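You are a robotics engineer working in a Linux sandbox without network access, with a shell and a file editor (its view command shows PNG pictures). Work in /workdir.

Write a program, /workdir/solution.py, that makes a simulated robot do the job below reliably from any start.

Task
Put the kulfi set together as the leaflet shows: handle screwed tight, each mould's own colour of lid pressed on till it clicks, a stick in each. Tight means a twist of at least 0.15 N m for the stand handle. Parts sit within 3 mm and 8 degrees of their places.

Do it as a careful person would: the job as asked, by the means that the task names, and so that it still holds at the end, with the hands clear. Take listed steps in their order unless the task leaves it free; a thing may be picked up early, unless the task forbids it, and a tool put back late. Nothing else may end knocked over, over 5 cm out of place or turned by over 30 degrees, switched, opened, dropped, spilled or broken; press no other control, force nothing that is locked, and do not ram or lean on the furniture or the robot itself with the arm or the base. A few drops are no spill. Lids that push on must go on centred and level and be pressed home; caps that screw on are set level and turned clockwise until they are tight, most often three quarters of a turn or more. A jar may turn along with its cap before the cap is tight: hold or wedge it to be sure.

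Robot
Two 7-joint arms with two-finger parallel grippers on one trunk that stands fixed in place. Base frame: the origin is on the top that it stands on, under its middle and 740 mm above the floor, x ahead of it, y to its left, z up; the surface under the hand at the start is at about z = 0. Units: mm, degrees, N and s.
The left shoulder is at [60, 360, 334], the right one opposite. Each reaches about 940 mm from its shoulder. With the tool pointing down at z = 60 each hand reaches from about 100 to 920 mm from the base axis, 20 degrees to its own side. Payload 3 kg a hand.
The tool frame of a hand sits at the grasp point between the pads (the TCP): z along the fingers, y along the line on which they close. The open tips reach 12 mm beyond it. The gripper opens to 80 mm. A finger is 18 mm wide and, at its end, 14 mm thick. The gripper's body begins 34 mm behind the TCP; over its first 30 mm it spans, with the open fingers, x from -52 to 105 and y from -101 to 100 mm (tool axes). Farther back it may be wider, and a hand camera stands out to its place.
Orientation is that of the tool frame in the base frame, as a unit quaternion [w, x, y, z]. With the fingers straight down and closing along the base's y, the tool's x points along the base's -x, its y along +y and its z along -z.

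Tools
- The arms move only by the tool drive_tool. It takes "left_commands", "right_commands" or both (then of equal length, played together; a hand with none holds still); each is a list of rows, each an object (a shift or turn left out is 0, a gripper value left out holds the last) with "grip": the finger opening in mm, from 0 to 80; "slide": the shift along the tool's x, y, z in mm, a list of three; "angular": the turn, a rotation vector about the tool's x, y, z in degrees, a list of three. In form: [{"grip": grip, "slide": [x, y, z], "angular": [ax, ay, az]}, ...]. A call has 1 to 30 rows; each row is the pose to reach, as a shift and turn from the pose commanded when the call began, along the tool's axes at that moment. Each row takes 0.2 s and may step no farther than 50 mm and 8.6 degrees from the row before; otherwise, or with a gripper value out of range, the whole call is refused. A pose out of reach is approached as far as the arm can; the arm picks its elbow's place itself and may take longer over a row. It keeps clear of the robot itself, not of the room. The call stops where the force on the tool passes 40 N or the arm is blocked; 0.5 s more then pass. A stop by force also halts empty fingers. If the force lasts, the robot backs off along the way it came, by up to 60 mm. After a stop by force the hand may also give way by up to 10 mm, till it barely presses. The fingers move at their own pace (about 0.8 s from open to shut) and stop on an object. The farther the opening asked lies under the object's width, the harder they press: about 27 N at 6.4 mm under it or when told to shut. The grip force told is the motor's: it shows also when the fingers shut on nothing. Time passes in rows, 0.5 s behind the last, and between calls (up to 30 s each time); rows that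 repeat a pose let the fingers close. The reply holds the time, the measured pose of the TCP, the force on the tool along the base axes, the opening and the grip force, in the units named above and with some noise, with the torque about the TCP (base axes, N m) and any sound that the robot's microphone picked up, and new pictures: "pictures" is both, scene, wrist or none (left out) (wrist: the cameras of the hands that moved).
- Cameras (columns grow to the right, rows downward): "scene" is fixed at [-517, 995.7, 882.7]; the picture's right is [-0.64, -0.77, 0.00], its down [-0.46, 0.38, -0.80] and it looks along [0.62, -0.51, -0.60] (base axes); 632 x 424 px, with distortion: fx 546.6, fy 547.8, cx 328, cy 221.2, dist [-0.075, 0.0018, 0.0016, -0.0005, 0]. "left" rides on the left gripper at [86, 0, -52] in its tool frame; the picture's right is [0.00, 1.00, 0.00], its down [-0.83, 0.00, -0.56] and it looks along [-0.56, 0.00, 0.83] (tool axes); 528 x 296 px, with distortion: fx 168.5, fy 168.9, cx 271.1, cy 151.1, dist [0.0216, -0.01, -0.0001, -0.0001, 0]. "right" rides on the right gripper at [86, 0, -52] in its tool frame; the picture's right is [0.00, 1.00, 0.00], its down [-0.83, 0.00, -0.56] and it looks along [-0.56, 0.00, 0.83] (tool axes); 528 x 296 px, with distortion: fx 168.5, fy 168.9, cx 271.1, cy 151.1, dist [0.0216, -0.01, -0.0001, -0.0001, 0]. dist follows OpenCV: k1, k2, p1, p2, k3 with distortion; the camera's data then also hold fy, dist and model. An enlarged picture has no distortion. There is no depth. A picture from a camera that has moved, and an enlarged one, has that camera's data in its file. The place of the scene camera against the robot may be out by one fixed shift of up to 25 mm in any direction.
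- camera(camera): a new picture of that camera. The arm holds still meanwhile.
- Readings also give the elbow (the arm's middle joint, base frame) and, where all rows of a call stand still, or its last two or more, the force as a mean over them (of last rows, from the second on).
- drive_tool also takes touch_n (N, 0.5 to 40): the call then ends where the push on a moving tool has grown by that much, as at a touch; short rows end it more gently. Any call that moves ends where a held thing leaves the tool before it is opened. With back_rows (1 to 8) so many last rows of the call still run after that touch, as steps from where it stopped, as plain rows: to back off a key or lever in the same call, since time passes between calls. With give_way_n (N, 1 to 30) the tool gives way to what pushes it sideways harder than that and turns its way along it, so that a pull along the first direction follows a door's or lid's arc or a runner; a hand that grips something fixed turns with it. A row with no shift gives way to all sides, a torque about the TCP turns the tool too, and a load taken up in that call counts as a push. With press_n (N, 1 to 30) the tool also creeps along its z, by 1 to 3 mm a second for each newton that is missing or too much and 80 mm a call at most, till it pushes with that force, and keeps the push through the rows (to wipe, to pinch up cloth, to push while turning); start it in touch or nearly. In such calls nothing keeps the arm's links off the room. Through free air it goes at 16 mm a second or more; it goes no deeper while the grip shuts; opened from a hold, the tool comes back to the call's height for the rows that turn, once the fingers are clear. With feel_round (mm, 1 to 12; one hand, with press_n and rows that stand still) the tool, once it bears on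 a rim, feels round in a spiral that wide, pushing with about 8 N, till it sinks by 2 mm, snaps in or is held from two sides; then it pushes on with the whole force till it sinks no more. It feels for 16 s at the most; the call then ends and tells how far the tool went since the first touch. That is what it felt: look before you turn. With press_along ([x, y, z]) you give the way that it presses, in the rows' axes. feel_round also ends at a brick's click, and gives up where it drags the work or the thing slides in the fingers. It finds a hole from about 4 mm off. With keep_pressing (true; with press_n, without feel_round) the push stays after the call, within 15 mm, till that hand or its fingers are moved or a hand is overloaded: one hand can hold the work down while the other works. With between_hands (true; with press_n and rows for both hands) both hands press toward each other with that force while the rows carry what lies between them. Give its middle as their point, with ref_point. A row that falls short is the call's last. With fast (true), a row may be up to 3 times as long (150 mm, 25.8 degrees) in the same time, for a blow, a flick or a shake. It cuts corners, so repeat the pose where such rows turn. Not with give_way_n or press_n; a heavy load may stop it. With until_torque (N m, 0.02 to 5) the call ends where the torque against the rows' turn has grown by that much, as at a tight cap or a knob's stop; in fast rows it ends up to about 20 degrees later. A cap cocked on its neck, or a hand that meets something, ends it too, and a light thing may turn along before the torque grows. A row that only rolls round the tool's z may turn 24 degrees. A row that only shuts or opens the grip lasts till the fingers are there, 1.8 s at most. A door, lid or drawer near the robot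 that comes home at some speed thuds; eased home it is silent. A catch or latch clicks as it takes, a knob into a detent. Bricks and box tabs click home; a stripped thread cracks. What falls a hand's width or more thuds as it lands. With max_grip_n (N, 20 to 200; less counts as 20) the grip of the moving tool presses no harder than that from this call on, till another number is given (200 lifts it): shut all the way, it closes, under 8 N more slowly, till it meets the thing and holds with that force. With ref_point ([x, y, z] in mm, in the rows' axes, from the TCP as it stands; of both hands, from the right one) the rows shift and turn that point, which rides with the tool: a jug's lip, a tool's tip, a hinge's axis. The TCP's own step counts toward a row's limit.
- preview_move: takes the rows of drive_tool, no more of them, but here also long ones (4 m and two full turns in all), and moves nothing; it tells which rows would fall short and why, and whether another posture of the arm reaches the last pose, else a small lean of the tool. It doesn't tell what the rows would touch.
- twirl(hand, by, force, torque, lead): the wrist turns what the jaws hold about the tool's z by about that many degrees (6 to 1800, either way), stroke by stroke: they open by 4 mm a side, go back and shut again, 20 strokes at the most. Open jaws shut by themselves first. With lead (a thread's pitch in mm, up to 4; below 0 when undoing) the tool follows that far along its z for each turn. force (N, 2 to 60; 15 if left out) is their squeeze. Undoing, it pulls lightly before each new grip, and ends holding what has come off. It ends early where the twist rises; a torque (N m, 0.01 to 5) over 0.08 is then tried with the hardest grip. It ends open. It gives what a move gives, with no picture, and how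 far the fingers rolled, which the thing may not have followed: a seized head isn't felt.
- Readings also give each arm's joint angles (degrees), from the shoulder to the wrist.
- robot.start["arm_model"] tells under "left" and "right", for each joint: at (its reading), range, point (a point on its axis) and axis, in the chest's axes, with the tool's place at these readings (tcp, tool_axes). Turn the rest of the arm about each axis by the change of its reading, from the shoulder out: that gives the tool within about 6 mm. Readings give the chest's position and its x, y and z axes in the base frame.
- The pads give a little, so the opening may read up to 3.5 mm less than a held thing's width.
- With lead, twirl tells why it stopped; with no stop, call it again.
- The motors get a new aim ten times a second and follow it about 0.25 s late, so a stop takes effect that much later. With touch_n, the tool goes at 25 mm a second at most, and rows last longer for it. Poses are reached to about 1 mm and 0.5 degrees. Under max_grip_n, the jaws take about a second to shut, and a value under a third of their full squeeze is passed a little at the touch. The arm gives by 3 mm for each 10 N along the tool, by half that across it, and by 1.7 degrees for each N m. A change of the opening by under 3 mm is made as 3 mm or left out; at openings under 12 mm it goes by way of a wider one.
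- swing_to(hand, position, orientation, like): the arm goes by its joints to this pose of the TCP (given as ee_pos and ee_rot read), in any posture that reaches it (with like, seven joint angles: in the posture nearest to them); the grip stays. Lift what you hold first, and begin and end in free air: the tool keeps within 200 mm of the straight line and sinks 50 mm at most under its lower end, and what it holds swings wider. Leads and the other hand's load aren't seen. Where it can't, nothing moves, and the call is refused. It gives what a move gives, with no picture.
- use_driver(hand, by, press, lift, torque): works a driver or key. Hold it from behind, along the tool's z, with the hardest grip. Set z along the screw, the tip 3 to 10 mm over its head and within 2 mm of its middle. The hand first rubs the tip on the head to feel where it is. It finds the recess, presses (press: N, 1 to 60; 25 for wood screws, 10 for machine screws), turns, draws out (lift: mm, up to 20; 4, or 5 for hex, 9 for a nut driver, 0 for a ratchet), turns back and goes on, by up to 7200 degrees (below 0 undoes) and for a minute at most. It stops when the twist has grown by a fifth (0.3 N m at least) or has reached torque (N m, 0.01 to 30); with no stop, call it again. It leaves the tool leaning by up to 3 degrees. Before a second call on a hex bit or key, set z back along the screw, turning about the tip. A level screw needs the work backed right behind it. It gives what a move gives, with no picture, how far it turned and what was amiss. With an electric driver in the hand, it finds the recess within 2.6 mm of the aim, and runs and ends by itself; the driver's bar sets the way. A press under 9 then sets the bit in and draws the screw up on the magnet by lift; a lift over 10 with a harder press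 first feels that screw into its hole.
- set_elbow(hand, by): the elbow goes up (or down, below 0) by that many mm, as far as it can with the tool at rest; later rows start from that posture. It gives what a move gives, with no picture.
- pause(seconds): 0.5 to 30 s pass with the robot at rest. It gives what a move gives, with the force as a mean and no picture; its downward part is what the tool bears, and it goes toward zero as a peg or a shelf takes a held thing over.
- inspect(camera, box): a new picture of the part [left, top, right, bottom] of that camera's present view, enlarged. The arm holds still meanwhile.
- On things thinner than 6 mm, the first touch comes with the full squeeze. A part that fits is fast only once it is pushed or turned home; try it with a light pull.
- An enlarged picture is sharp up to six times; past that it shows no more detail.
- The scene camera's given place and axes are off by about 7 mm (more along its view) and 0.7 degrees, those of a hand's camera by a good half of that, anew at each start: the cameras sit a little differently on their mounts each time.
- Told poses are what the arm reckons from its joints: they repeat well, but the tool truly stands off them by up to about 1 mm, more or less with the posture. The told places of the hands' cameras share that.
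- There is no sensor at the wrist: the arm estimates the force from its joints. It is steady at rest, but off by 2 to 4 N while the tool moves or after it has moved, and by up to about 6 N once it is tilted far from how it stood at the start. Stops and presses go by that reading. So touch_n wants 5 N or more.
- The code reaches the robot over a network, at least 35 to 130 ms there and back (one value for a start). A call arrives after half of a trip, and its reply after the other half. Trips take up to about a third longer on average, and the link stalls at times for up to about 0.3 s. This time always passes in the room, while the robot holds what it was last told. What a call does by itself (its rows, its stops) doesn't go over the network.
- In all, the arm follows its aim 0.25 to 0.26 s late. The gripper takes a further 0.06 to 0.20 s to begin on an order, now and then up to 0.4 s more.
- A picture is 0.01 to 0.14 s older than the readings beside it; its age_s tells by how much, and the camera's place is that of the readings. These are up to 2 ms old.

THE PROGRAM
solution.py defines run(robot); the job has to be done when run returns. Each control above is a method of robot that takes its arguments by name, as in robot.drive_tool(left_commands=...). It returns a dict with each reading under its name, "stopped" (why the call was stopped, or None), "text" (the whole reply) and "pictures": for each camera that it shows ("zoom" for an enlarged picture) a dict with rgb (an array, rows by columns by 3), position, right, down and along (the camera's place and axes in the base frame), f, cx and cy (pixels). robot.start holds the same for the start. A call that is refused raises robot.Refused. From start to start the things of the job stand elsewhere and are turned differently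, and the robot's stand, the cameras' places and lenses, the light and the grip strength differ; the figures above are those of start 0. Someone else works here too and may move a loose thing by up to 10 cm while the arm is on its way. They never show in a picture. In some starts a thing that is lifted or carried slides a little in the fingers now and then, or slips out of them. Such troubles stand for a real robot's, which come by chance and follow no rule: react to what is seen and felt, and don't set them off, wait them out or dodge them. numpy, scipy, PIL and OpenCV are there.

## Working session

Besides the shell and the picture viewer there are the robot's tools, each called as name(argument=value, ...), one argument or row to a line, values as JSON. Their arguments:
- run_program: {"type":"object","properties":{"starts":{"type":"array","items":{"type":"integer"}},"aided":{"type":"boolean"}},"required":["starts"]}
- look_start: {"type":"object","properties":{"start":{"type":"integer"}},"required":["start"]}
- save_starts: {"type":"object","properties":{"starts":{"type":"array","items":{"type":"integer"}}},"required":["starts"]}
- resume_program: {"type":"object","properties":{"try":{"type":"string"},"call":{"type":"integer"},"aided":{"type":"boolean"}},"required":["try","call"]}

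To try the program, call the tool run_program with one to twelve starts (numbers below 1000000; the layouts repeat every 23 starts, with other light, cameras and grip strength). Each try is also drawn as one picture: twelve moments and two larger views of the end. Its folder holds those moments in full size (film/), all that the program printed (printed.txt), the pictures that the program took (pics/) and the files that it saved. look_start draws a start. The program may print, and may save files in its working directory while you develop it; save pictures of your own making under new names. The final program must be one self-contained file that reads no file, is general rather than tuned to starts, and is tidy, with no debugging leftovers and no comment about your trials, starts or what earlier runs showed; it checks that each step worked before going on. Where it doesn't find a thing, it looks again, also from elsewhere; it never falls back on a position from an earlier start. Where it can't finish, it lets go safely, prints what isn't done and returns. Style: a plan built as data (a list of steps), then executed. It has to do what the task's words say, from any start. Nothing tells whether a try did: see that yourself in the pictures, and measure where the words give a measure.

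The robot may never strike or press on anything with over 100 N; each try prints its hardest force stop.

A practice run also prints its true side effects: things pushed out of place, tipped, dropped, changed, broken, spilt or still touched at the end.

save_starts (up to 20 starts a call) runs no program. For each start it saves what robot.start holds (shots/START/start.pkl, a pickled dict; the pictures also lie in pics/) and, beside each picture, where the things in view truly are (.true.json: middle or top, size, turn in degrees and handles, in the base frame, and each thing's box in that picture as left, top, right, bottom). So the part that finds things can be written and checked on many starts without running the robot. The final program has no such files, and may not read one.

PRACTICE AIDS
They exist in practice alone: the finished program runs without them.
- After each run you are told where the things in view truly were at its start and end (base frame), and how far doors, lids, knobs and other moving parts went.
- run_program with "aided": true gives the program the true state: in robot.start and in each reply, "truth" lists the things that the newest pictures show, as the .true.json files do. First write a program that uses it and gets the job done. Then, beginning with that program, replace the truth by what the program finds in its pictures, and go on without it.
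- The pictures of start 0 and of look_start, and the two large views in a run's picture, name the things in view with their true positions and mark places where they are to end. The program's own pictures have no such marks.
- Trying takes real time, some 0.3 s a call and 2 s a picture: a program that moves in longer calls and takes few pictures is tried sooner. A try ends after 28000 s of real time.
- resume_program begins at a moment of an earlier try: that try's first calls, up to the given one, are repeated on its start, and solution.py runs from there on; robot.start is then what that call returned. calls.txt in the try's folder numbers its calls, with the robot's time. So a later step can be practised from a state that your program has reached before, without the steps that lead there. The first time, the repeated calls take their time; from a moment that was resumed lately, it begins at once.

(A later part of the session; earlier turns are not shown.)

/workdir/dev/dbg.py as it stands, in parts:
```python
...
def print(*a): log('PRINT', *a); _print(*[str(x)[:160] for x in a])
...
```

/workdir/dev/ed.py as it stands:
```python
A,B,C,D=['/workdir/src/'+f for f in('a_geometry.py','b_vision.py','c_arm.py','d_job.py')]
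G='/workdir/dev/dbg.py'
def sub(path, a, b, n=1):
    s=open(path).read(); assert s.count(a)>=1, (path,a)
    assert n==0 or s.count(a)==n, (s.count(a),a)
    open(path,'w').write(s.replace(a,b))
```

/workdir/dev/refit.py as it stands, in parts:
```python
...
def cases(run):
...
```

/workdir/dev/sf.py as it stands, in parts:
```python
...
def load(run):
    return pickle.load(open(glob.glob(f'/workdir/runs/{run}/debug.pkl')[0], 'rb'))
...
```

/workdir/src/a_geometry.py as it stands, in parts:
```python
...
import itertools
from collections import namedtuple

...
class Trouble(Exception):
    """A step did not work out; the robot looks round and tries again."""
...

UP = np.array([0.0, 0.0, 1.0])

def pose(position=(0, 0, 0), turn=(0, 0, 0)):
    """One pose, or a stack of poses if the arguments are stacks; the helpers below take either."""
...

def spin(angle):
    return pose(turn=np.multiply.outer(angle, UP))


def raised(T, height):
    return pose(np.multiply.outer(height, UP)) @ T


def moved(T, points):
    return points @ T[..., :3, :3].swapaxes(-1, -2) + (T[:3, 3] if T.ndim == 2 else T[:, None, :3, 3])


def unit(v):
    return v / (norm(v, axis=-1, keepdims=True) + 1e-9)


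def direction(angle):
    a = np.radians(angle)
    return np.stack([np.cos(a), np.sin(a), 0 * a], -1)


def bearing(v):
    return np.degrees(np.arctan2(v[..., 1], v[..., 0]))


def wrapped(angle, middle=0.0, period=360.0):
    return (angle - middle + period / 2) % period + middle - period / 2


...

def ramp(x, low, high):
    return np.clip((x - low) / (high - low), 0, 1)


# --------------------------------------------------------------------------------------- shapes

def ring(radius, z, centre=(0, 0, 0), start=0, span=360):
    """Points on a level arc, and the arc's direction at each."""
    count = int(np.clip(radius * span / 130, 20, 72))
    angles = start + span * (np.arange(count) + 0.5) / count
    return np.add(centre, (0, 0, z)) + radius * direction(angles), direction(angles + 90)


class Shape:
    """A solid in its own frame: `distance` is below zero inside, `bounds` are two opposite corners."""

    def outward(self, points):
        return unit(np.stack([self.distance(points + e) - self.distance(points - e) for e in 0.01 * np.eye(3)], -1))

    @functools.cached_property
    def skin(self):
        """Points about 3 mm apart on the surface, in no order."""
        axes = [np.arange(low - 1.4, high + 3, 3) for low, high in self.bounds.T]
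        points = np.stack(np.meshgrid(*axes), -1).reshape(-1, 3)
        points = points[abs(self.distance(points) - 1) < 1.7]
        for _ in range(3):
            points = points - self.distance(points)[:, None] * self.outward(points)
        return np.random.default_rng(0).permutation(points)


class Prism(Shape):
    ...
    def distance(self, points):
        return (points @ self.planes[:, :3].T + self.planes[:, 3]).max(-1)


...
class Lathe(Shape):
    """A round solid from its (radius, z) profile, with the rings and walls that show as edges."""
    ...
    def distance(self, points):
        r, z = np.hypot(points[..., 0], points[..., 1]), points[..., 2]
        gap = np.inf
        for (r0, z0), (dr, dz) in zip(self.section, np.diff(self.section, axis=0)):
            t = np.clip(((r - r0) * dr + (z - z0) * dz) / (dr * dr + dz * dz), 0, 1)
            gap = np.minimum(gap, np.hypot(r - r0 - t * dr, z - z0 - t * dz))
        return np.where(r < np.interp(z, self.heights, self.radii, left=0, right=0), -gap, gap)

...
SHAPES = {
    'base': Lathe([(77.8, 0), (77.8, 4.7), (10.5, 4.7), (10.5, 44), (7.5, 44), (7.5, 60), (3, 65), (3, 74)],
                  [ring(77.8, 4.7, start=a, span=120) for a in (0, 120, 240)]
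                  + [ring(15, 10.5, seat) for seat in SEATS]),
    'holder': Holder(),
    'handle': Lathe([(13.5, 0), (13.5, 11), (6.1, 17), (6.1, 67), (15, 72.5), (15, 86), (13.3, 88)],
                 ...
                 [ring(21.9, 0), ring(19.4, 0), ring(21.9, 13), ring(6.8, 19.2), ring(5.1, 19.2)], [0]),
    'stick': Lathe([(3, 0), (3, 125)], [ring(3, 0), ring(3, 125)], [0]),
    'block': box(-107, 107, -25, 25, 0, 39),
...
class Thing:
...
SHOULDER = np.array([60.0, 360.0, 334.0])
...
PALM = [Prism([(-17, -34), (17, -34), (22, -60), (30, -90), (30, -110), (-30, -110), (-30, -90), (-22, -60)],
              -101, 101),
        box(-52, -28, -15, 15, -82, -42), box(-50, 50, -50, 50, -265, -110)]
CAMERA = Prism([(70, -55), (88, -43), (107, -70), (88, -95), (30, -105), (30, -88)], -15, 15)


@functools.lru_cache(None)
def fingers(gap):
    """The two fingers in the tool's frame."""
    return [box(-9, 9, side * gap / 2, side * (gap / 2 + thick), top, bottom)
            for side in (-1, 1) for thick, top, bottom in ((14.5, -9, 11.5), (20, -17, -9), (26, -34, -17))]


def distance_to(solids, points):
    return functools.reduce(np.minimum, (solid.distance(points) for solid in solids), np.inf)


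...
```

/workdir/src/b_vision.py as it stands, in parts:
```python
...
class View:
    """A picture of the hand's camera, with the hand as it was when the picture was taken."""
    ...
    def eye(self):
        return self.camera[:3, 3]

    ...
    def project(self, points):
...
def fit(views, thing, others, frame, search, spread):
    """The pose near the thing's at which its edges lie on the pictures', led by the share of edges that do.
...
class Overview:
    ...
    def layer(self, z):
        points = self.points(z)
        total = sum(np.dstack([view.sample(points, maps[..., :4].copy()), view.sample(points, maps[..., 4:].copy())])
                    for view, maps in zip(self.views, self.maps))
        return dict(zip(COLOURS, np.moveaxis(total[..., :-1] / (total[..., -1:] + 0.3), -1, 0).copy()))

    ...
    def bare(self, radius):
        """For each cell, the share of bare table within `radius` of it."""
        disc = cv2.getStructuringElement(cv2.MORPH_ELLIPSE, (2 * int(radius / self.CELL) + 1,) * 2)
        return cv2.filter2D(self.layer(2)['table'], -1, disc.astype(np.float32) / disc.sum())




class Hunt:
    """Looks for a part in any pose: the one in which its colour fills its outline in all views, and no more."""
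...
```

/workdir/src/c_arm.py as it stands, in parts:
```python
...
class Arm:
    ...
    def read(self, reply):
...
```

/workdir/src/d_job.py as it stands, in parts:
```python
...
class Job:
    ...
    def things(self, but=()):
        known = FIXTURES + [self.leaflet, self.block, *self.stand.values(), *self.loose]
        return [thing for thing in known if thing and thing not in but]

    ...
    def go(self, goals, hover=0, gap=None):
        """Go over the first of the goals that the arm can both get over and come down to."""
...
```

View /workdir/v/a.png

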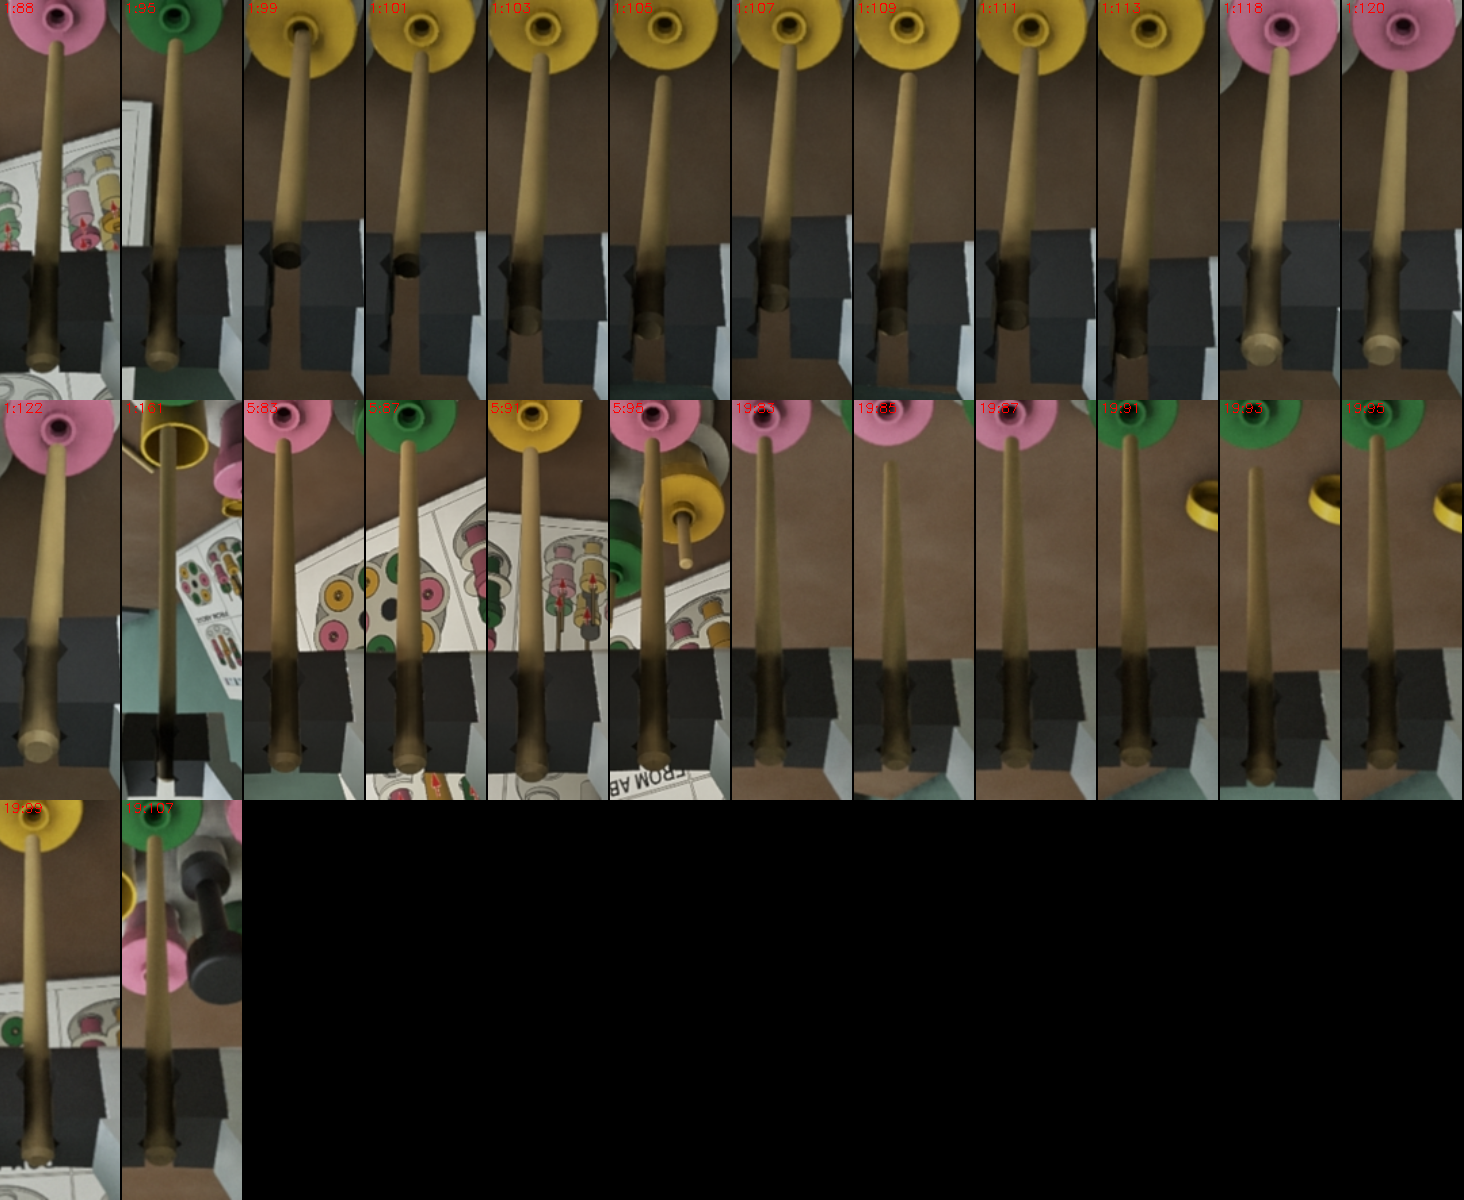

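```bash
cd /workdir; cat > v/s1.py <<'E'
import sys; sys.path.insert(0,'/workdir/dev')
import refit
from refit import *
def dense(r,z,n=40):
    a=360*(np.arange(n)+.5)/n
    return np.add((0,0,z), r*direction(a)), direction(a+90)
models={'old':SHAPES['stick'],
 'chamfer':Lathe([(2.2,0),(3,.9),(3,124.1),(2.2,125)],[ring(2.3,0),ring(3,.9),ring(3,124.1),ring(2.3,125)],[1]),
 'dense':Lathe([(3,0),(3,125)],[dense(2.7,.3,60),dense(2.7,124.7,60)],[0])}
C=[(run,c) for run in ('020_start1','020_start5','020_start19') for c in cases(run) if c[3].kind=='stick' and c[5] is not None]
for name,m in models.items():
    SHAPES['stick']=m; R={0:[],1:[]}
    for run,(k,f,v,th,others,truth,held) in C:
        fr=f['frame']
        if held:
            if k==161: continue
            t=Thing('stick',pose(fr[:3,3]-116*UP),'wood'); search,spread=(1.5,1,27,0,0,0),(1,.4,8,.4,.7,.01)
        else:
            t=Thing('stick',th.T,'wood'); search,spread=f['search'],f['spread']
        q,T=fit([v],t,others,fr,search,spread)
        e=(Thing('stick',T).middle-truth); e=e@fr[:3,:3] if held else e
        R[held].append([k,q,*e])
    print(name)
    for h in (0,1):
        r=np.array(R[h]); print(' held',h,'rms',np.sqrt((r[:,2:]**2).mean(0)),'minq',r[:,1].min().round(2)); print('   ',' '.join(f'{int(a[0])}:{a[1]:.2f}{a[2:]}' for a in r if norm(a[2:4])>2 or abs(a[4])>3))
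E
python3 v/s1.py
```

```text
old
 held 0 rms [1.2 1.  0.7] minq 0.54
    148:0.64[-5.6 -4.8 -0.4]
 held 1 rms [ 2.4  0.7 11.7] minq 0.43
    88:0.60[-1.2  0.4  3.3] 99:0.67[-1.   0.7  7.3] 101:0.57[-4.   0.7 20.4] 103:0.69[-1.3  0.8  9.4] 105:0.57[-6.2  0.7 29.3] 107:0.69[-1.9  0.6 11. ] 109:0.68[-5.6  1.1 26. ] 111:0.69[-0.6  0.5  7.8] 113:0.62[-3.7  0.9 20.4] 120:0.92[-1.3  0.7 13.8] 83:0.64[0.3 1.2 4.1] 87:0.78[-0.2  0.3  3.2] 91:0.83[-2.2 -0.4  7.3] 85:0.43[-3.4 -1.1 15.2] 93:0.59[-3.9 -0.5 14.8]
chamfer
 held 0 rms [1.  0.8 0.8] minq 0.5
    148:0.66[-3.7 -2.5 -0.7] 103:0.50[ 0.7 -0.1 -3.2]
 held 1 rms [ 2.5  0.7 11.4] minq 0.42
    101:0.45[-4.3  0.7 20.7] 103:0.59[-1.6  0.8  9.3] 105:0.59[-6.3  0.7 28.6] 107:0.63[-2.2  0.6 10.9] 109:0.66[-5.9  1.1 25.7] 111:0.65[-0.9  0.5  8.2] 113:0.65[-4.1  0.9 20.4] 120:0.89[-1.5  0.7 13.2] 83:0.62[0.1 1.2 3.7] 87:0.77[-0.5  0.3  3.3] 91:0.78[-2.6 -0.4  7.4] 85:0.43[-3.6 -1.1 14.3] 93:0.59[-4.  -0.5 13.8]
dense
 held 0 rms [1.2 0.8 0.6] minq 0.46
    148:0.74[-2.7 -1.2 -0.4] 163:0.75[ 0.9 -2.2  0.6] 85:0.76[ 3.1 -1.   1. ] 93:0.90[2.3 0.2 1.3] 97:0.68[ 3.1 -0.8  1. ] 105:0.77[ 1.4 -2.2  0.7]
 held 1 rms [ 2.6  0.7 11.6] minq 0.36
    101:0.58[-4.4  0.7 20.7] 103:0.65[-1.9  0.9 10.4] 105:0.67[-5.8  0.7 27.2] 107:0.67[-2.6  0.6 12.7] 109:0.77[-6.2  1.1 26.9] 111:0.65[-1.2  0.4  8.6] 113:0.78[-3.9  0.8 20. ] 120:0.89[-2.   0.7 15.2] 91:0.82[-2.6 -0.4  7.6] 85:0.42[-3.8 -1.  15.1] 93:0.59[-4.2 -0.5 14.6]
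```

```bash
cd /workdir; python3 - <<'E'
import re
s=open('v/s1.py').read()
s=s.replace("t=Thing('stick',pose(fr[:3,3]-116*UP),'wood');","rel=15 if run=='020_start1' and k>=99 else 0; t=Thing('stick',v.hand@inv(pose(116*UP,(0,180+rel,0))),'wood'); fr=t.T@pose(116*UP);")
open('v/s1.py','w').write(s)
E
python3 v/s1.py
```

```text
old
 held 0 rms [1.2 1.  0.7] minq 0.54
    148:0.64[-5.6 -4.8 -0.4]
 held 1 rms [1.  0.7 5.9] minq 0.46
    88:0.60[-1.5  0.4  3.6] 99:0.73[-1.4  0.8  7.5] 101:0.50[-1.1  0.4 22. ] 107:0.70[-1.3  0.6  5.9] 109:0.64[-2.1  0.9 10.4] 111:0.71[-0.6  0.5  5.8] 113:0.71[-1.   0.7  6. ] 83:0.64[0.2 1.2 4.3] 87:0.76[-0.5  0.3  3.6] 91:0.82[-2.1 -0.4  7.3]
chamfer
 held 0 rms [1.  0.8 0.8] minq 0.5
    148:0.66[-3.7 -2.5 -0.7] 103:0.50[ 0.7 -0.1 -3.2]
 held 1 rms [0.9 0.7 5.3] minq 0.42
    101:0.44[-1.2  0.4 22. ] 107:0.61[-1.3  0.6  5.1] 109:0.57[-1.7  0.9  7. ] 111:0.63[-0.6  0.5  5.1] 113:0.64[-1.3  0.7  6.9] 91:0.77[-2.2 -0.4  6.2]
dense
 held 0 rms [1.2 0.8 0.6] minq 0.46
    148:0.74[-2.7 -1.2 -0.4] 163:0.75[ 0.9 -2.2  0.6] 85:0.76[ 3.1 -1.   1. ] 93:0.90[2.3 0.2 1.3] 97:0.68[ 3.1 -0.8  1. ] 105:0.77[ 1.4 -2.2  0.7]
 held 1 rms [1.1 0.7 3.8] minq 0.38
    88:0.55[-1.8  0.4  3.6] 99:0.65[-1.7  0.8  7.8] 103:0.63[-1.5  0.8  5.8] 107:0.65[-1.7  0.6  6.1] 109:0.64[-1.6  0.9  6.3] 111:0.63[-1.   0.5  6. ] 113:0.68[-1.3  0.7  6.1] 91:0.81[-2.6 -0.4  7.8] 107:0.60[ 0.9 -1.  -3.4]
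```

```bash
cd /workdir; for r in 020_start1 020_start5 020_start19; do echo == $r; sed -n '/put a stick in lid 1 cpu/,$p' runs/$r/log.txt | grep -E "STEP|fit[0-9]+ .* (stick|lid)|lower|TROUBLE" | cut -c1-130 | sed 's/ cpu.*//' | head -48; done
```

```text
== 020_start1
980 STEP #602 put a stick in lid 1
1005   fit87 #605 stick q=0.86 d=[-1.3 -1.7 -0. ] [ 0. -0.  0.] | err [ 0.1  0.5 -0.5] tilt 0
1020   fit88 #612 stick q=0.75 d=[0.9 0.  3. ] [ 0.   0.3 -0. ] | err [-0.8  0.7  3.1] tilt 0
1020   fit89 #613 pink lid q=0.74 d=[0.2 0.  0. ] [ 0.  0. -0.] 
1031   lower 2.2
1033   fit90 #620 stick q=0.85 d=[ 0.   0.5 -0.3] [ 0.4  0.3 -0. ] | err [-1.2  1.  -0.3] tilt 0
1033 STEP #620 put a stick in lid 2
1053   fit91 #624 stick q=0.95 d=[-1.8 -2.  -0. ] [ 0. -0.  0.] | err [ 0.2  0.7 -0.5] tilt 0
1068 TROUBLE put a stick in lid 2 the arm stopped: stopped in row 19 (left hand): the held thing left the tool; the commanded pose
1094   fit92 #652 stick q=0.80 d=[ 2.7  0.5 -0.4] [0.  0.  0.3] | err [-0.3  0.5 -0.4] tilt 90
1094   fit93 #652 stick q=0.80 d=[ 2.7  0.5 -0.4] [0.  0.  0.3] | err [-0.3  0.5 -0.4] tilt 90
1094 STEP #652 put a stick in lid 2
1113   fit94 #655 stick q=0.77 d=[-2.6 -1.8 -0.1] [ 0. -0.  0.] | err [-0.9  0.2 -0.6] tilt 0
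1129   fit95 #662 stick q=0.73 d=[-0.2  0.1  0.7] [ 0.1 -0.7  0. ] | err [-0.7  0.3 -0. ] tilt 0
1129   fit96 #663 green lid q=0.70 d=[-0.1 -0.3  0.1] [ 0.  0. -0.] 
1140   lower -0.1
1143   fit97 #670 stick q=0.85 d=[-1.1 -0.1 -0.3] [0.1 0.1 0. ] | err [-1.   0.5 -0.3] tilt 0
1143 STEP #670 put a stick in lid 3
1158   fit98 #674 stick q=0.83 d=[-0.7 -1.9 -0.1] [-0. -0. -0.] | err [-0.1  0.9 -0.6] tilt 0
1174   fit99 #681 stick q=0.55 d=[ 0.   0.5 -1.7] [ 0.   4.2 -0. ] | err [-4.2  0.2 18.7] tilt 0
1174   fit100 #682 yellow lid q=0.89 d=[ 0.6 -0.   0. ] [-0. -0.  0.] 
1178   fit101 #685 stick q=0.61 d=[ 0.2  0.3 -1.7] [ 0.1 -1.5  0. ] | err [-3.2  0.1 15.9] tilt 4
1178   fit102 #686 yellow lid q=0.89 d=[-0.1  0.1  0.1] [-0.  0. -0.] 
1182   lower 93.6
1187   fit103 #694 stick q=0.46 d=[ 0.2  0.5 -0.5] [-0.1  4.8  0. ] | err [-6.4  0.2  3.1] tilt 3
1187   fit104 #695 yellow lid q=0.86 d=[-0.1 -0.2 -0.1] [-0. -0.  0.] 
1191   fit105 #698 stick q=0.61 d=[ 1.5 -0.3  3.8] [-0.2 -4.9 -0. ] | err [0.1 0.2 7.4] tilt 7
1191   fit106 #699 yellow lid q=0.88 d=[ 0.4 -0.1 -0. ] [-0.  0. -0.] 
1195   fit107 #702 stick q=0.57 d=[-0.8  0.7 -4.2] [0.1 3.9 0. ] | err [-4.3  0.   2.3] tilt 3
1195   fit108 #703 yellow lid q=0.85 d=[-0.2  0.2 -0. ] [-0. -0.  0.] 
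1195 TROUBLE put a stick in lid 3 the stick does not stay put in the fingers
1212 STEP #721 put a stick in lid 3
1223   fit109 #724 stick q=0.64 d=[ 0.3  0.1 -0.6] [ 0.  -5.2  0. ] | err [0.7 0.7 2.6] tilt 7
1223   fit110 #725 yellow lid q=0.91 d=[-0.  -0.3  0. ] [-0.  0. -0.] 
1227   fit111 #728 stick q=0.62 d=[-0.9  0.8 -4.9] [0.1 3.6 0. ] | err [-2.9  0.1 -2.7] tilt 2
1227   fit112 #729 yellow lid q=0.88 d=[ 0.1  0.3 -0.1] [-0. -0.  0.] 
1231   fit113 #732 stick q=0.69 d=[1.1 0.1 3.3] [ 0.  -3.4  0. ] | err [2.1 0.7 0.9] tilt 5
1231   fit114 #733 yellow lid q=0.87 d=[-0.1 -0.1  0. ] [-0.  0. -0.] 
1231 TROUBLE put a stick in lid 3 the stick does not stay put in the fingers
1247 TROUBLE put a stick in lid 3 the stick is not in the fingers
1271   fit115 #772 stick q=0.32 d=[-11.1   9.9  -0. ] [0.  0.  0.7] | err [ 9.9 -2.1 -0. ] tilt 90
1271   fit116 #772 stick q=0.32 d=[-11.1   9.9  -0. ] [0.  0.  0.7] | err [ 9.9 -2.1 -0. ] tilt 90
1271 STEP #772 put a stick in lid 4
1284   fit117 #775 stick q=0.80 d=[ 0.3 -2.4 -0.1] [ 0. -0.  0.] | err [ 0.2 -0.  -0.6] tilt 0
1300   fit118 #782 stick q=0.72 d=[0.5 0.7 0.1] [ 0.5  4.6 -0. ] | err [-3.3 -3.2 -0.3] tilt 0
1300   fit119 #783 pink lid q=0.74 d=[-0.  -0.1 -0.1] [-0.  0. -0.] | err [-0.7  0.8 -0. ] tilt 0
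1304   fit120 #786 stick q=0.92 d=[0.8 0.5 0.3] [-0.5 -5.  -0. ] | err [ 0.   1.2 -0.6] tilt 4
1304   fit121 #787 pink lid q=0.74 d=[ 0.2  0.1 -0. ] [-0.  0. -0.] | err [-0.5  1.  -0.1] tilt 0
== 020_start5
810 STEP #464 put a stick in lid 1
832   fit82 #468 stick q=0.75 d=[-0.4 -0.5 -0.1] [-0. -0. -0.] | err [ 0.9 -0.4 -0.6] tilt 0
846   fit83 #475 stick q=0.85 d=[-0.3  0.3  0.8] [ 0.1 -0.8  0. ] | err [1.4 0.5 1.2] tilt 0
846   fit84 #476 pink lid q=0.70 d=[ 0.1  0.6 -0. ] [0. 0. 0.] 
858   lower -0.7
861   fit85 #483 stick q=0.75 d=[-0.8  0.4 -0.3] [ 0.4  0.1 -0. ] | err [ 0.7 -0.   0.4] tilt 0
861 STEP #483 put a stick in lid 2
881   fit86 #487 stick q=0.90 d=[-0.6 -0.3 -0.1] [ 0. -0.  0.] | err [ 0.4 -0.7 -0.6] tilt 0
896   fit87 #494 stick q=0.85 d=[0.6 0.2 3.3] [-0.1  0.3  0. ] | err [0.3 0.2 2.9] tilt 0
896   fit88 #495 green lid q=0.80 d=[ 0.4  0.2 -0.1] [ 0.  0. -0.] 
908   lower 1.8
910   fit89 #502 stick q=0.80 d=[-0.1  0.4  0. ] [-0.3 -0.5  0. ] | err [0.6 0.4 0.6] tilt 0
910 STEP #502 put a stick in lid 3
928   fit90 #506 stick q=0.69 d=[-1.1  2.9 -0.1] [-0. -0.  0.] | err [ 0.6  3.1 -0.6] tilt 0
943   fit91 #513 stick q=0.84 d=[ 1.1 -0.   5.6] [ 0.  -0.7  0. ] | err [-1.4 -0.6  5.1] tilt 0
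943   fit92 #514 yellow lid q=0.85 d=[ 0.7  0.9 -0.1] [-0.  0. -0.] 
954   lower 3.8
957   fit93 #521 stick q=0.95 d=[-0.4 -0.2 -0.1] [ 0.2 -0.2 -0. ] | err [0.  0.  0.5] tilt 1
957 STEP #521 put a stick in lid 4
972   fit94 #525 stick q=0.84 d=[-0.8 -0.5 -0.1] [-0.  0.  0.] | err [ 0.5 -0.7 -0.6] tilt 0
986   fit95 #532 stick q=0.74 d=[0.5 0.3 2.9] [ 0.1  0.5 -0. ] | err [1.1 0.4 2.4] tilt 0
986   fit96 #533 pink lid q=0.73 d=[ 0.4  0.8 -0. ] [-0.  0.  0.] | err [ 1.4 -0.3  0.7] tilt 0
997   lower 1.6
1000   fit97 #540 stick q=0.86 d=[ 0.2 -0.  -0. ] [-0.7 -1.   0. ] | err [ 1.9 -0.6  0.6] tilt 0
1000 STEP #540 put a stick in lid 5
1010   fit98 #544 stick q=0.87 d=[-1.  -0.6 -0. ] [-0. -0. -0.] | err [ 1.  -0.2 -0.5] tilt 0
1022   fit99 #551 stick q=0.85 d=[-0.9 -0.  -0.3] [ 0.  -0.5  0. ] | err [ 1.  -0.3 -0.4] tilt 0
1022   fit100 #552 green lid q=0.85 d=[ 0.8  0.4 -0.1] [-0.  0. -0.] 
1034   lower -1.7
1036   fit101 #559 stick q=0.87 d=[0.4 0.5 0.1] [ 0.  -0.5 -0. ] | err [ 0.1 -0.9  0.2] tilt 1
1036 STEP #559 put a stick in lid 6
1046   fit102 #563 stick q=0.90 d=[-1.  -0.5 -0.1] [-0.  0.  0.] | err [ 0.7 -0.5 -0.6] tilt 0
1059   fit103 #570 stick q=0.77 d=[ 0.7  0.3 -0.4] [ 0.2 -0.5  0. ] | err [ 0.9 -0.7 -0.8] tilt 0
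1059   fit104 #571 yellow lid q=0.74 d=[ 0.2 -0.1 -0. ] [-0. -0. -0.] 
1071   lower -1.7
1074   fit105 #578 stick q=0.90 d=[ 0.   0.6 -0.2] [-0.3  0.  -0. ] | err [ 1.  -0.7  0.1] tilt 0
1074 STEP #578 take the hand clear
== 020_start19
978 STEP #600 put a stick in lid 1
1007   fit82 #604 stick q=0.93 d=[-0.5  0.8 -0.1] [-0.  0.  0.] | err [-0.8  0.4 -0.6] tilt 0
1021   fit83 #611 stick q=0.69 d=[-0.3 -0.4 -0.4] [-0.1  5.6  0. ] | err [-3.3  4.2 -0.3] tilt 0
1021   fit84 #612 pink lid q=0.69 d=[ 0.2 -0.3 -0.1] [-0.  0.  0.] | err [-0.8 -0.5 -0.8] tilt 0
1025   fit85 #615 stick q=0.56 d=[ 1.  -0.2  0.1] [ 0.  -5.9  0. ] | err [-0.7 -0.8  0.1] tilt 6
1025   fit86 #616 pink lid q=0.67 d=[ 0.1 -0.1 -0.1] [0. 0. 0.] | err [-0.8 -0.6 -0.9] tilt 0
1029   fit87 #619 stick q=0.67 d=[ 0.1 -0.4  0.3] [ 0.2 -0.3  0. ] | err [-0.3 -0.2  0.1] tilt 1
1029   fit88 #620 pink lid q=0.68 d=[-0.   0.3 -0. ] [ 0.  0. -0.] | err [-0.8 -0.4 -0.9] tilt 0
1041   lower 0.1
1044   fit89 #627 stick q=0.81 d=[ 0.5  0.2 -0.1] [ 0.1 -0.1 -0. ] | err [-1.2 -0.1 -1.1] tilt 0
1044 STEP #627 put a stick in lid 2
1064   fit90 #631 stick q=0.76 d=[ 0.4  1.3 -0.1] [-0.  0. -0.] | err [-0.2 -0.  -0.6] tilt 0
1079   fit91 #638 stick q=0.56 d=[-0.7 -0.3 -3.6] [-0.2  5.5  0. ] | err [-4.3  3.2 -3. ] tilt 0
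1079   fit92 #639 green lid q=0.80 d=[ 0.1  0.1 -0.1] [-0. -0.  0.] 
1083   fit93 #642 stick q=0.75 d=[ 0.9 -0.3  3.3] [ 0.2 -5.6  0. ] | err [-0.1 -0.6 -0.6] tilt 5
1083   fit94 #643 green lid q=0.80 d=[ 0.2 -0.  -0. ] [0. 0. 0.] 
1088   fit95 #646 stick q=0.85 d=[-0.1 -0.2  0.5] [ 0.1 -0.3  0. ] | err [-0.2 -0.5 -0.7] tilt 0
1088   fit96 #647 green lid q=0.77 d=[-0.2  0.1  0. ] [0. 0. 0.] 
1099   lower 0.1
1102   fit97 #654 stick q=0.86 d=[ 0.   0.5 -0.1] [0.6 0.4 0. ] | err [-1.3  0.6 -1.1] tilt 0
1102 STEP #654 put a stick in lid 3
1121   fit98 #658 stick q=0.94 d=[ 0.2  1.2 -0.1] [-0.  0.  0.] | err [-0.5  0.6 -0.6] tilt 0
1137   fit99 #665 stick q=0.65 d=[ 0.5 -1.1  0.6] [ 0.1  0.4 -0. ] | err [-0.1  0.2  1. ] tilt 0
1137   fit100 #666 yellow lid q=0.85 d=[0.2 0.3 0. ] [-0.  0.  0.] 
1148   lower 0.4
1151   fit101 #673 stick q=0.98 d=[-0.3 -0.6 -0.2] [0.2 0.  0. ] | err [-0.9  0.  -0.7] tilt 0
1151 STEP #673 put a stick in lid 4
1167   fit102 #677 stick q=0.93 d=[-0.3  1.  -0.1] [-0.  0.  0.] | err [-0.4 -0.1 -0.6] tilt 0
1182   fit103 #684 stick q=0.72 d=[-0.4 -0.9 -0.4] [-0.1 -0.7  0. ] | err [-0.2 -0.6 -0.7] tilt 0
1182   fit104 #685 pink lid q=0.68 d=[ 0.  -0.1 -0. ] [-0.  0.  0.] 
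1194   lower -0.1
1197   fit105 #692 stick q=0.81 d=[-0.7  0.2 -0.2] [0.4 0.8 0. ] | err [-1.7 -0.2 -0.8] tilt 0
1197 STEP #692 put a stick in lid 5
1212   fit106 #696 stick q=0.85 d=[-0.   1.  -0.1] [-0. -0. -0.] | err [-1.   0.1 -0.6] tilt 0
1226   fit107 #703 stick q=0.83 d=[-0.  -0.7 -0.2] [-0.2 -0.3  0. ] | err [-0.9 -0.4 -0. ] tilt 0
1226   fit108 #704 green lid q=0.82 d=[ 1.1 -0.   0. ] [0. 0. 0.] 
1238   lower -0.0
1240   fit109 #711 stick q=0.89 d=[-0.   0.4  0. ] [ 0.4  0.3 -0. ] | err [-1.2  0.5 -0.9] tilt 0
1240 STEP #711 put a stick in lid 6
1240 STEP #711 take the hand clear
```

```bash
cd /workdir; python3 - <<'E'
import sys; sys.path.insert(0,'dev')
from ed import *
sub(A,"UP = np.array([0.0, 0.0, 1.0])","AHEAD, LEFT, UP = np.eye(3)")
sub(A,"""def spin(angle):
    return pose(turn=np.multiply.outer(angle, UP))""","""def spin(angle, axis=UP):
    return pose(turn=np.multiply.outer(angle, axis))""")
sub(A,"""    @functools.cached_property
    def skin(self):
        \"\"\"Points about 3 mm apart on the surface, in no order.\"\"\"
        axes = [np.arange(low - 1.4, high + 3, 3) for low, high in self.bounds.T]
        points = np.stack(np.meshgrid(*axes), -1).reshape(-1, 3)
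        points = points[abs(self.distance(points) - 1) < 1.7]
        for _ in range(3):
            points = points - self.distance(points)[:, None] * self.outward(points)
        return np.random.default_rng(0).permutation(points)
""","""    def surface(self, spacing, margin=0.0):
        \"\"\"Points about `spacing` apart and `margin` outside the solid, in no order.\"\"\"
        axes = [np.arange(low - margin - 0.47 * spacing, high + margin + spacing, spacing)
                for low, high in self.bounds.T]
        points = np.stack(np.meshgrid(*axes), -1).reshape(-1, 3)
        points = points[abs(self.distance(points) - margin - spacing / 3) < 0.57 * spacing]
        for _ in range(3):
            points = points - (self.distance(points) - margin)[:, None] * self.outward(points)
        return np.random.default_rng(0).permutation(points)

    @functools.cached_property
    def skin(self):
        return self.surface(3)
""")
sub(A,"""    'stick': Lathe([(3, 0), (3, 125)], [ring(3, 0), ring(3, 125)], [0]),""",
"""    'stick': Lathe([(3, 0), (3, 125)], [ring(2.3, 0), ring(3, 0.9), ring(3, 124.1), ring(2.3, 125)], [0]),""")
sub(A,"from collections import namedtuple","from collections import Counter, namedtuple")
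sub(A,"""def distance_to(solids, points):""","""@functools.lru_cache(None)
def hand_skin(gap):
    \"\"\"Points on the fingers and a little outside the rest of the hand, in the tool's frame.\"\"\"
    body = [solid.surface(spacing, 3) for solid, spacing in zip(PALM + [CAMERA], (6, 6, 16, 6))]
    return np.concatenate([finger.surface(5) for finger in fingers(gap)] + body)


def distance_to(solids, points):""")
sub(B,"disc.astype(np.float32) / disc.sum())\n\n\n\n\n","disc.astype(np.float32) / disc.sum())\n\n\n")
s=open(B).read()
open(B,'w').write(s.rstrip('\n')+'\n\n\n')
E
cat > src/c_arm.py <<'E'
# -------------------------------------------------------------------------------------- the arm

def hand_pose(place, yaw, roll=0.0, tilt=0.0):
    """The fingers point down; with a tilt above zero, the camera's side of the hand is lifted."""
    return pose(place) @ spin(yaw) @ spin(roll, AHEAD) @ spin(180 + tilt, LEFT)


def polar(T):
    """Azimuth, radius and height about the shoulder; then yaw against the azimuth, roll and tilt."""
    out, (x_up, y_up, z_up) = T[..., :3, 3] - SHOULDER, T[..., 2, :3].T
    yaw = wrapped(bearing(T[..., :3, 1]) - 90 - bearing(out), -45)
    roll, tilt = np.degrees([np.arctan2(y_up, np.hypot(x_up, z_up)), np.arctan2(x_up, -z_up)])
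    return np.stack([bearing(out), norm(out[..., :2], axis=-1), T[..., 2, 3], yaw, roll, tilt], -1)


def from_polar(course):
    azimuth, radius, height, yaw, roll, tilt = np.transpose(course)
    place = SHOULDER * (1, 1, 0) + radius[..., None] * direction(azimuth)
    return raised(hand_pose(place, azimuth + yaw, roll, tilt), height)


def eased(steps):
    """Shares of a way that takes so many full steps, with a gentle start and stop."""
    count = int(np.ceil(steps)) + 2
    speeds = np.minimum(np.minimum(np.arange(count) + 1, count - np.arange(count)), 3)
    return np.cumsum(speeds) / speeds.sum()


def effort(poses, step=42.0):
    """The rows that it takes to get to each pose of a finely drawn path."""
    shifts = norm(np.diff(poses[:, :3, 3], axis=0), axis=1)
    turns = np.degrees(norm(np.diff(poses[:, :3, :3], axis=0), axis=(1, 2)) / np.sqrt(2))
    return np.r_[0, np.cumsum(np.maximum(shifts / step, turns / 7.5) + 1e-6)]


def paced(poses, step=42.0):
    """The poses, one a row, that follow a finely drawn path."""
    rows = effort(poses, step)
    wanted = rows[-1] * eased(rows[-1])
    return list(from_polar(np.transpose([np.interp(wanted, rows, column) for column in polar(poses).T])))


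def sweep(start, end, step=42.0):
    """Poses from start to end, in an arc about the shoulder."""
    return paced(from_polar(np.linspace(polar(start), polar(end), 30)), step)


def leeway(T):
    """Roughly how far the elbow and the wrist's roll are from their limits; below zero if past them."""
    axis = T[..., :3, 2]
    heel = T[..., :3, 3] - 207 * axis
    to_elbow = SHOULDER + 300 * UP - heel
    wrist = heel + 88 * unit(to_elbow - (to_elbow * axis).sum(-1, keepdims=True) * axis)
    roll = wrapped(bearing(T[..., :3, 1]) - 90 - bearing(heel - SHOULDER), -45)
    span = norm(wrist - SHOULDER, axis=-1)
    return np.min([span - 218, 690 - span, 3 * (roll + 170), 3 * (80 - roll)], 0)


class Arm:
    """Drives one arm by absolute poses. `aim` is the pose commanded, `pose` the one measured."""

    def __init__(self, robot, side):
        self.robot, self.side, self.clicks = robot, side, 0
        self.load = self.hold = self.width = None  # what it carries, its pose in the hand, its width there
        self.read(robot.start)
        self.aim, self.adrift = self.pose, True
        self.lens, self.mount, self.table = robot.start['pictures'][side], np.eye(4), None
        self.in_hand = inv(self.pose) @ View(self.lens, self.mount, np.eye(4), self.gap).told

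    def read(self, reply):
        w, x, y, z = reply[f'{self.side}_ee_rot']
        self.pose = pose(reply[f'{self.side}_ee_pos'], Rotation.from_quat((x, y, z, w)).as_rotvec(degrees=True))
        self.gap, self.joints = reply[f'{self.side}_finger_gap'], reply[f'{self.side}_joint angles']
        self.twist, self.elbow = reply[f'{self.side}_wrist_torque'][2], reply[f'{self.side}_elbow'][2]
        self.clicks += 'snap' in reply.get('text', '')
        if self.load:
            self.load.T = self.pose @ self.hold
        return reply.get('stopped')

    def rows(self, path):
        rows, last = [], np.zeros(3)
        for T in path:
            step = inv(self.aim) @ T
            turn = Rotation.from_matrix(step[:3, :3]).as_rotvec(degrees=True)
            last = min(turn, turn - 360 * unit(turn), key=lambda option: norm(option - last))
            rows.append({'slide': step[:3, 3].tolist(), 'angular': last.tolist()})
        return rows

    def can_follow(self, path):
        rows = self.rows(path)[::-(len(path) // 30 + 1)][::-1]
        return 'fall short' not in self.robot.preview_move(**{f'{self.side}_commands': rows})['text']

    def drive(self, path, **options):
        """Follow the poses, one a row. Returns why the arm stopped early, or None."""
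        while len(path):
            rows = self.rows(path[:30])
            jumps = norm(np.diff([row['angular'] for row in rows], axis=0), axis=1) > 8.5
            rows = rows[:jumps.argmax() + 1] if jumps.any() else rows
            stopped = self.read(self.robot.drive_tool(**{f'{self.side}_commands': rows}, **options))
            self.aim, path = path[len(rows) - 1], path[len(rows):]
            if stopped or norm(self.aim[:3, 3] - self.pose[:3, 3]) > 12:
                self.aim, self.adrift = self.pose, True
                return stopped or 'fell short'
        return None

    def follow(self, path):
        stopped = self.drive(path)
        if stopped:
            raise Trouble(f'the arm stopped: {stopped}')

    def move(self, goal, step=42.0):
        self.follow(sweep(self.aim, goal, step))

    def push_down(self, goal, heights, force):
        """Go straight down through the heights over the goal till the force is felt. Returns the height reached."""
        stopped = self.drive(raised(goal, heights), touch_n=force)
        height = self.pose[2, 3] - goal[2, 3]
        if stopped:
            self.aim = raised(goal, height)
        return height

    def descend(self, goal, entry, end):
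        """Feel the way down to `end` mm over the goal; slowly at `entry`, where things meet, and near the end."""
        heights = [entry + 5]
        while heights[-1] > end:
            heights.append(max(end, heights[-1] - (4.5 if end + 18 < heights[-1] < entry - 6 else 1.5)))
        self.move(raised(goal, heights[0]), 20)
        return self.push_down(goal, heights, 7)

    def grip(self, gap, **options):
        """Returns why the fingers stopped early, or None."""
        stopped = self.read(self.robot.drive_tool(**{f'{self.side}_commands': [{'grip': gap}]}, **options))
        if stopped:
            self.aim, self.adrift = self.pose, True
        return stopped

    def holds(self, width):
        return -4.5 < self.gap - width < 2.5

    def swing(self, joints):
        """Command our aim anew, in the posture nearest to the joint angles."""
        x, y, z, w = Rotation.from_matrix(self.aim[:3, :3]).as_quat().tolist()
        self.adrift = False
        self.read(self.robot.swing_to(hand=self.side, position=self.aim[:3, 3].tolist(), orientation=[w, x, y, z],
                                      like=[float(angle) for angle in joints]))

    def settle(self):
        """Lift an elbow that has sagged, and undo what stops have left between the arm's own aim and ours."""
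        if self.elbow < 570:
            self.read(self.robot.set_elbow(hand=self.side, by=150))
        if self.adrift or norm(self.aim[:3, 3] - self.pose[:3, 3]) > 1.5:
            self.swing(self.joints)

    def view(self, picture):
        return View(picture, self.mount, self.in_hand, self.gap, self.table)

    def look(self):
        return self.view(self.robot.camera(camera=self.side)['pictures'][self.side])

    def look_at(self, things, margin=12):
        """An enlarged picture that holds the things."""
        wide = self.view(self.lens)
        wide.camera = self.pose @ self.in_hand @ self.mount
        pixels = wide.project(np.concatenate([thing.skin for thing in things]))
        low = np.clip(pixels.min(0) - margin, 0, wide.size - 50)
        high = np.clip(pixels.max(0) + margin, low + 50, wide.size)
        reply = self.robot.inspect(camera=self.side, box=[int(edge) for edge in (*low, *high)])
        return self.view(reply['pictures']['zoom'])


# ------------------------------------------------------------------------------------- planning

# A pose that the hand can come down to, or to `rise` over it; `turn` tells which of a part's equal poses it serves.
Way = namedtuple('Way', 'cost T rise turn grip thing', defaults=[0, None, None, None])


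def ranked(ways):
    return sorted(ways, key=lambda way: way.cost)


class Room:
    """A map of how high things stand, grown by several margins. It tells how low the hand may go."""
    CELL, CORNER, SIZE = 1.5, np.array([-300, -500]), np.array([900, 1070])
    MARGINS, PRICES = (1.5, 4.5, 9, 18), np.array([9, 4, 1.5, 0])

    def __init__(self, things):
        points, heights = np.concatenate([thing.skin for thing in things]), np.full(self.SIZE, -99, np.float32)
        np.maximum.at(heights.ravel(), self.cells(points), points[:, 2].astype(np.float32))
        self.maps = [np.maximum(cv2.dilate(heights, disc(margin / self.CELL)) + margin, 1).ravel()
                     for margin in self.MARGINS]

    def cells(self, points):
        i, j = (np.clip((points[..., k] - self.CORNER[k]) / self.CELL, 0, self.SIZE[k] - 1).astype(int) for k in (0, 1))
        return i * self.SIZE[1] + j

    def floor(self, poses, skin):
        """For each margin and pose, how far the skin would have to be raised; below zero if it may be lowered."""
        points = moved(poses, skin)
        cells, heights = self.cells(points), points[..., 2].astype(np.float32)
        return np.array([(layer[cells] - heights).max(1) for layer in self.maps])

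    def ways(self, frame, turns, hand, gap, slack, hover, sight):
        """Of the poses frame @ turns @ hand, those that can be had to within `slack`, the cheapest first.

        The hand comes straight down from `hover` over them, where its camera should see the point `sight`.
        """
        poses = frame @ turns @ hand
        yaw, roll, tilt = polar(poses).T[3:]
        reach = np.minimum(leeway(poses), leeway(raised(poses, hover)))
        costs = np.maximum(0, 25 - reach) / 6 + abs(yaw + 10) / 80 + abs(roll) / 3 + abs(tilt) / 12
        keep = (reach >= 0) & (abs(roll) < 28) & (-55 < tilt) & (tilt < 68)
        slack, poses, turns, costs = (slack + 0 * costs)[keep], poses[keep], turns[keep], costs[keep]
        rises = np.maximum(self.floor(poses, hand_skin(round(gap))), 0)
        prices = np.where(rises <= slack, self.PRICES[:, None] + 4 * rises / (slack + 1), np.inf)
        lines = sight + np.linspace(0.15, 1, 40)[:, None] * (moved(raised(poses, hover), EYE[None]) - sight)
        costs += prices.min(0) + 5 * (self.maps[1][self.cells(lines)] > lines[..., 2]).any(1)
        rises = rises[prices.argmin(0), np.arange(len(poses))]
        return ranked(Way(*way) for way in zip(costs, poses, rises, turns) if way[0] < np.inf)

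    def route(self, start, goal, gap, load=None, sag=0):
        """The cheapest of several ways up, across and down, or None.

        A load (its skin in the tool's frame) is carried low, so that a slip does it no harm, with room to `sag`.
        """
        a, b, t, laden = polar(start), polar(goal), np.linspace(0, 1, 60), load is not None
        per_mm, hump = np.array([np.degrees(2 / (a[1] + b[1])), 1]), np.sin(np.pi * t)
        aside = unit(((b - a)[:2] / per_mm + (0.01, 0))[::-1] * (-1, 1)) * per_mm
        bulges = (0, 50, -50, 110, -110, 180, -180) if laden else (0, 110, -110)
        least, best = np.inf, None
        for bulge, turned in itertools.product(bulges, (t, ramp(t, 0, 0.5), ramp(t, 0.5, 1))):
            course = a + (b - a) * np.c_[t, t, 0 * t, turned, turned, turned]
            course[:, :2] += bulge * np.outer(hump, aside)
            level = from_polar(course)
            travel = 42 * effort(level)
            floors = np.maximum(self.floor(level, hand_skin(round(gap))),
                                self.floor(level, load) + sag if laden else (b[2] - a[2]) * t)
            floors[:, [0, -1]] = np.maximum(floors[:, [0, -1]], (0, b[2] - a[2]))
            for (price, floor), arch in itertools.product(zip(self.PRICES[1:], floors[1:]), (0, 70, 140)):
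                rises = (floor - (1.2 if laden else 0.6) * abs(travel - travel[:, None])).max(1) + arch * hump
                across = raised(level, rises)
                poses = np.array([start, *across, goal])
                cost = 3 * price + np.diff(effort(poses)) @ (1 + laden * (poses[1:, 2, 3] - min(a[2], b[2])).clip(0) / 40)
                if cost < least and course[:, 1].min() > 140 and leeway(across[1:-1]).min() >= 0:
                    least, best = cost, across
        if best is None:
            return None
        up, down = (sweep(*ends, 20 if laden else 42) if abs(ends[0][2, 3] - ends[1][2, 3]) > 0.5 else [ends[1]]
                    for ends in ((start, best[0]), (best[-1], goal)))
        return up + paced(best) + down


E
python3 - <<'E'
import sys; sys.path.insert(0,'/workdir/dev')
from ed import *
sub(A,"""def ramp(x, low, high):
    return np.clip((x - low) / (high - low), 0, 1)
""","""def ramp(x, low, high):
    return np.clip((x - low) / (high - low), 0, 1)


def disc(radius):
    return cv2.getStructuringElement(cv2.MORPH_ELLIPSE, (2 * int(radius) + 1,) * 2)
""")
sub(B,"""        disc = cv2.getStructuringElement(cv2.MORPH_ELLIPSE, (2 * int(radius / self.CELL) + 1,) * 2)
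        return cv2.filter2D(self.layer(2)['table'], -1, disc.astype(np.float32) / disc.sum())""",
"""        kernel = disc(radius / self.CELL).astype(np.float32)
        return cv2.filter2D(self.layer(2)['table'], -1, kernel / kernel.sum())""")
sub(A,"(30, -105), (30, -88)], -15, 15)\n","(30, -105), (30, -88)], -15, 15)\nEYE = np.array([86.0, 0.0, -52.0])\n")
E
tail -c 600 src/a_geometry.py
```

```text
lid in solids), np.inf)


def overlaps(thing, others):
    return np.min(distance_to(others, thing.skin[:300])) < -5


def rest_on_table(thing):
    """If the thing is seen very nearly in one of its stances on the table, take it to be exactly so."""
    for stance in thing.shape.stances:
        turned = Thing(thing.kind, spin(thing.heading - Thing(thing.kind, stance).heading) @ stance)
        shift = thing.middle - turned.middle
        if abs(lean(stance) - lean(thing.T)) < 230 / max(thing.shape.height, 30) and abs(shift[2]) < 2.5:
            thing.T = pose(shift * (1, 1, 0)) @ turned.T
```

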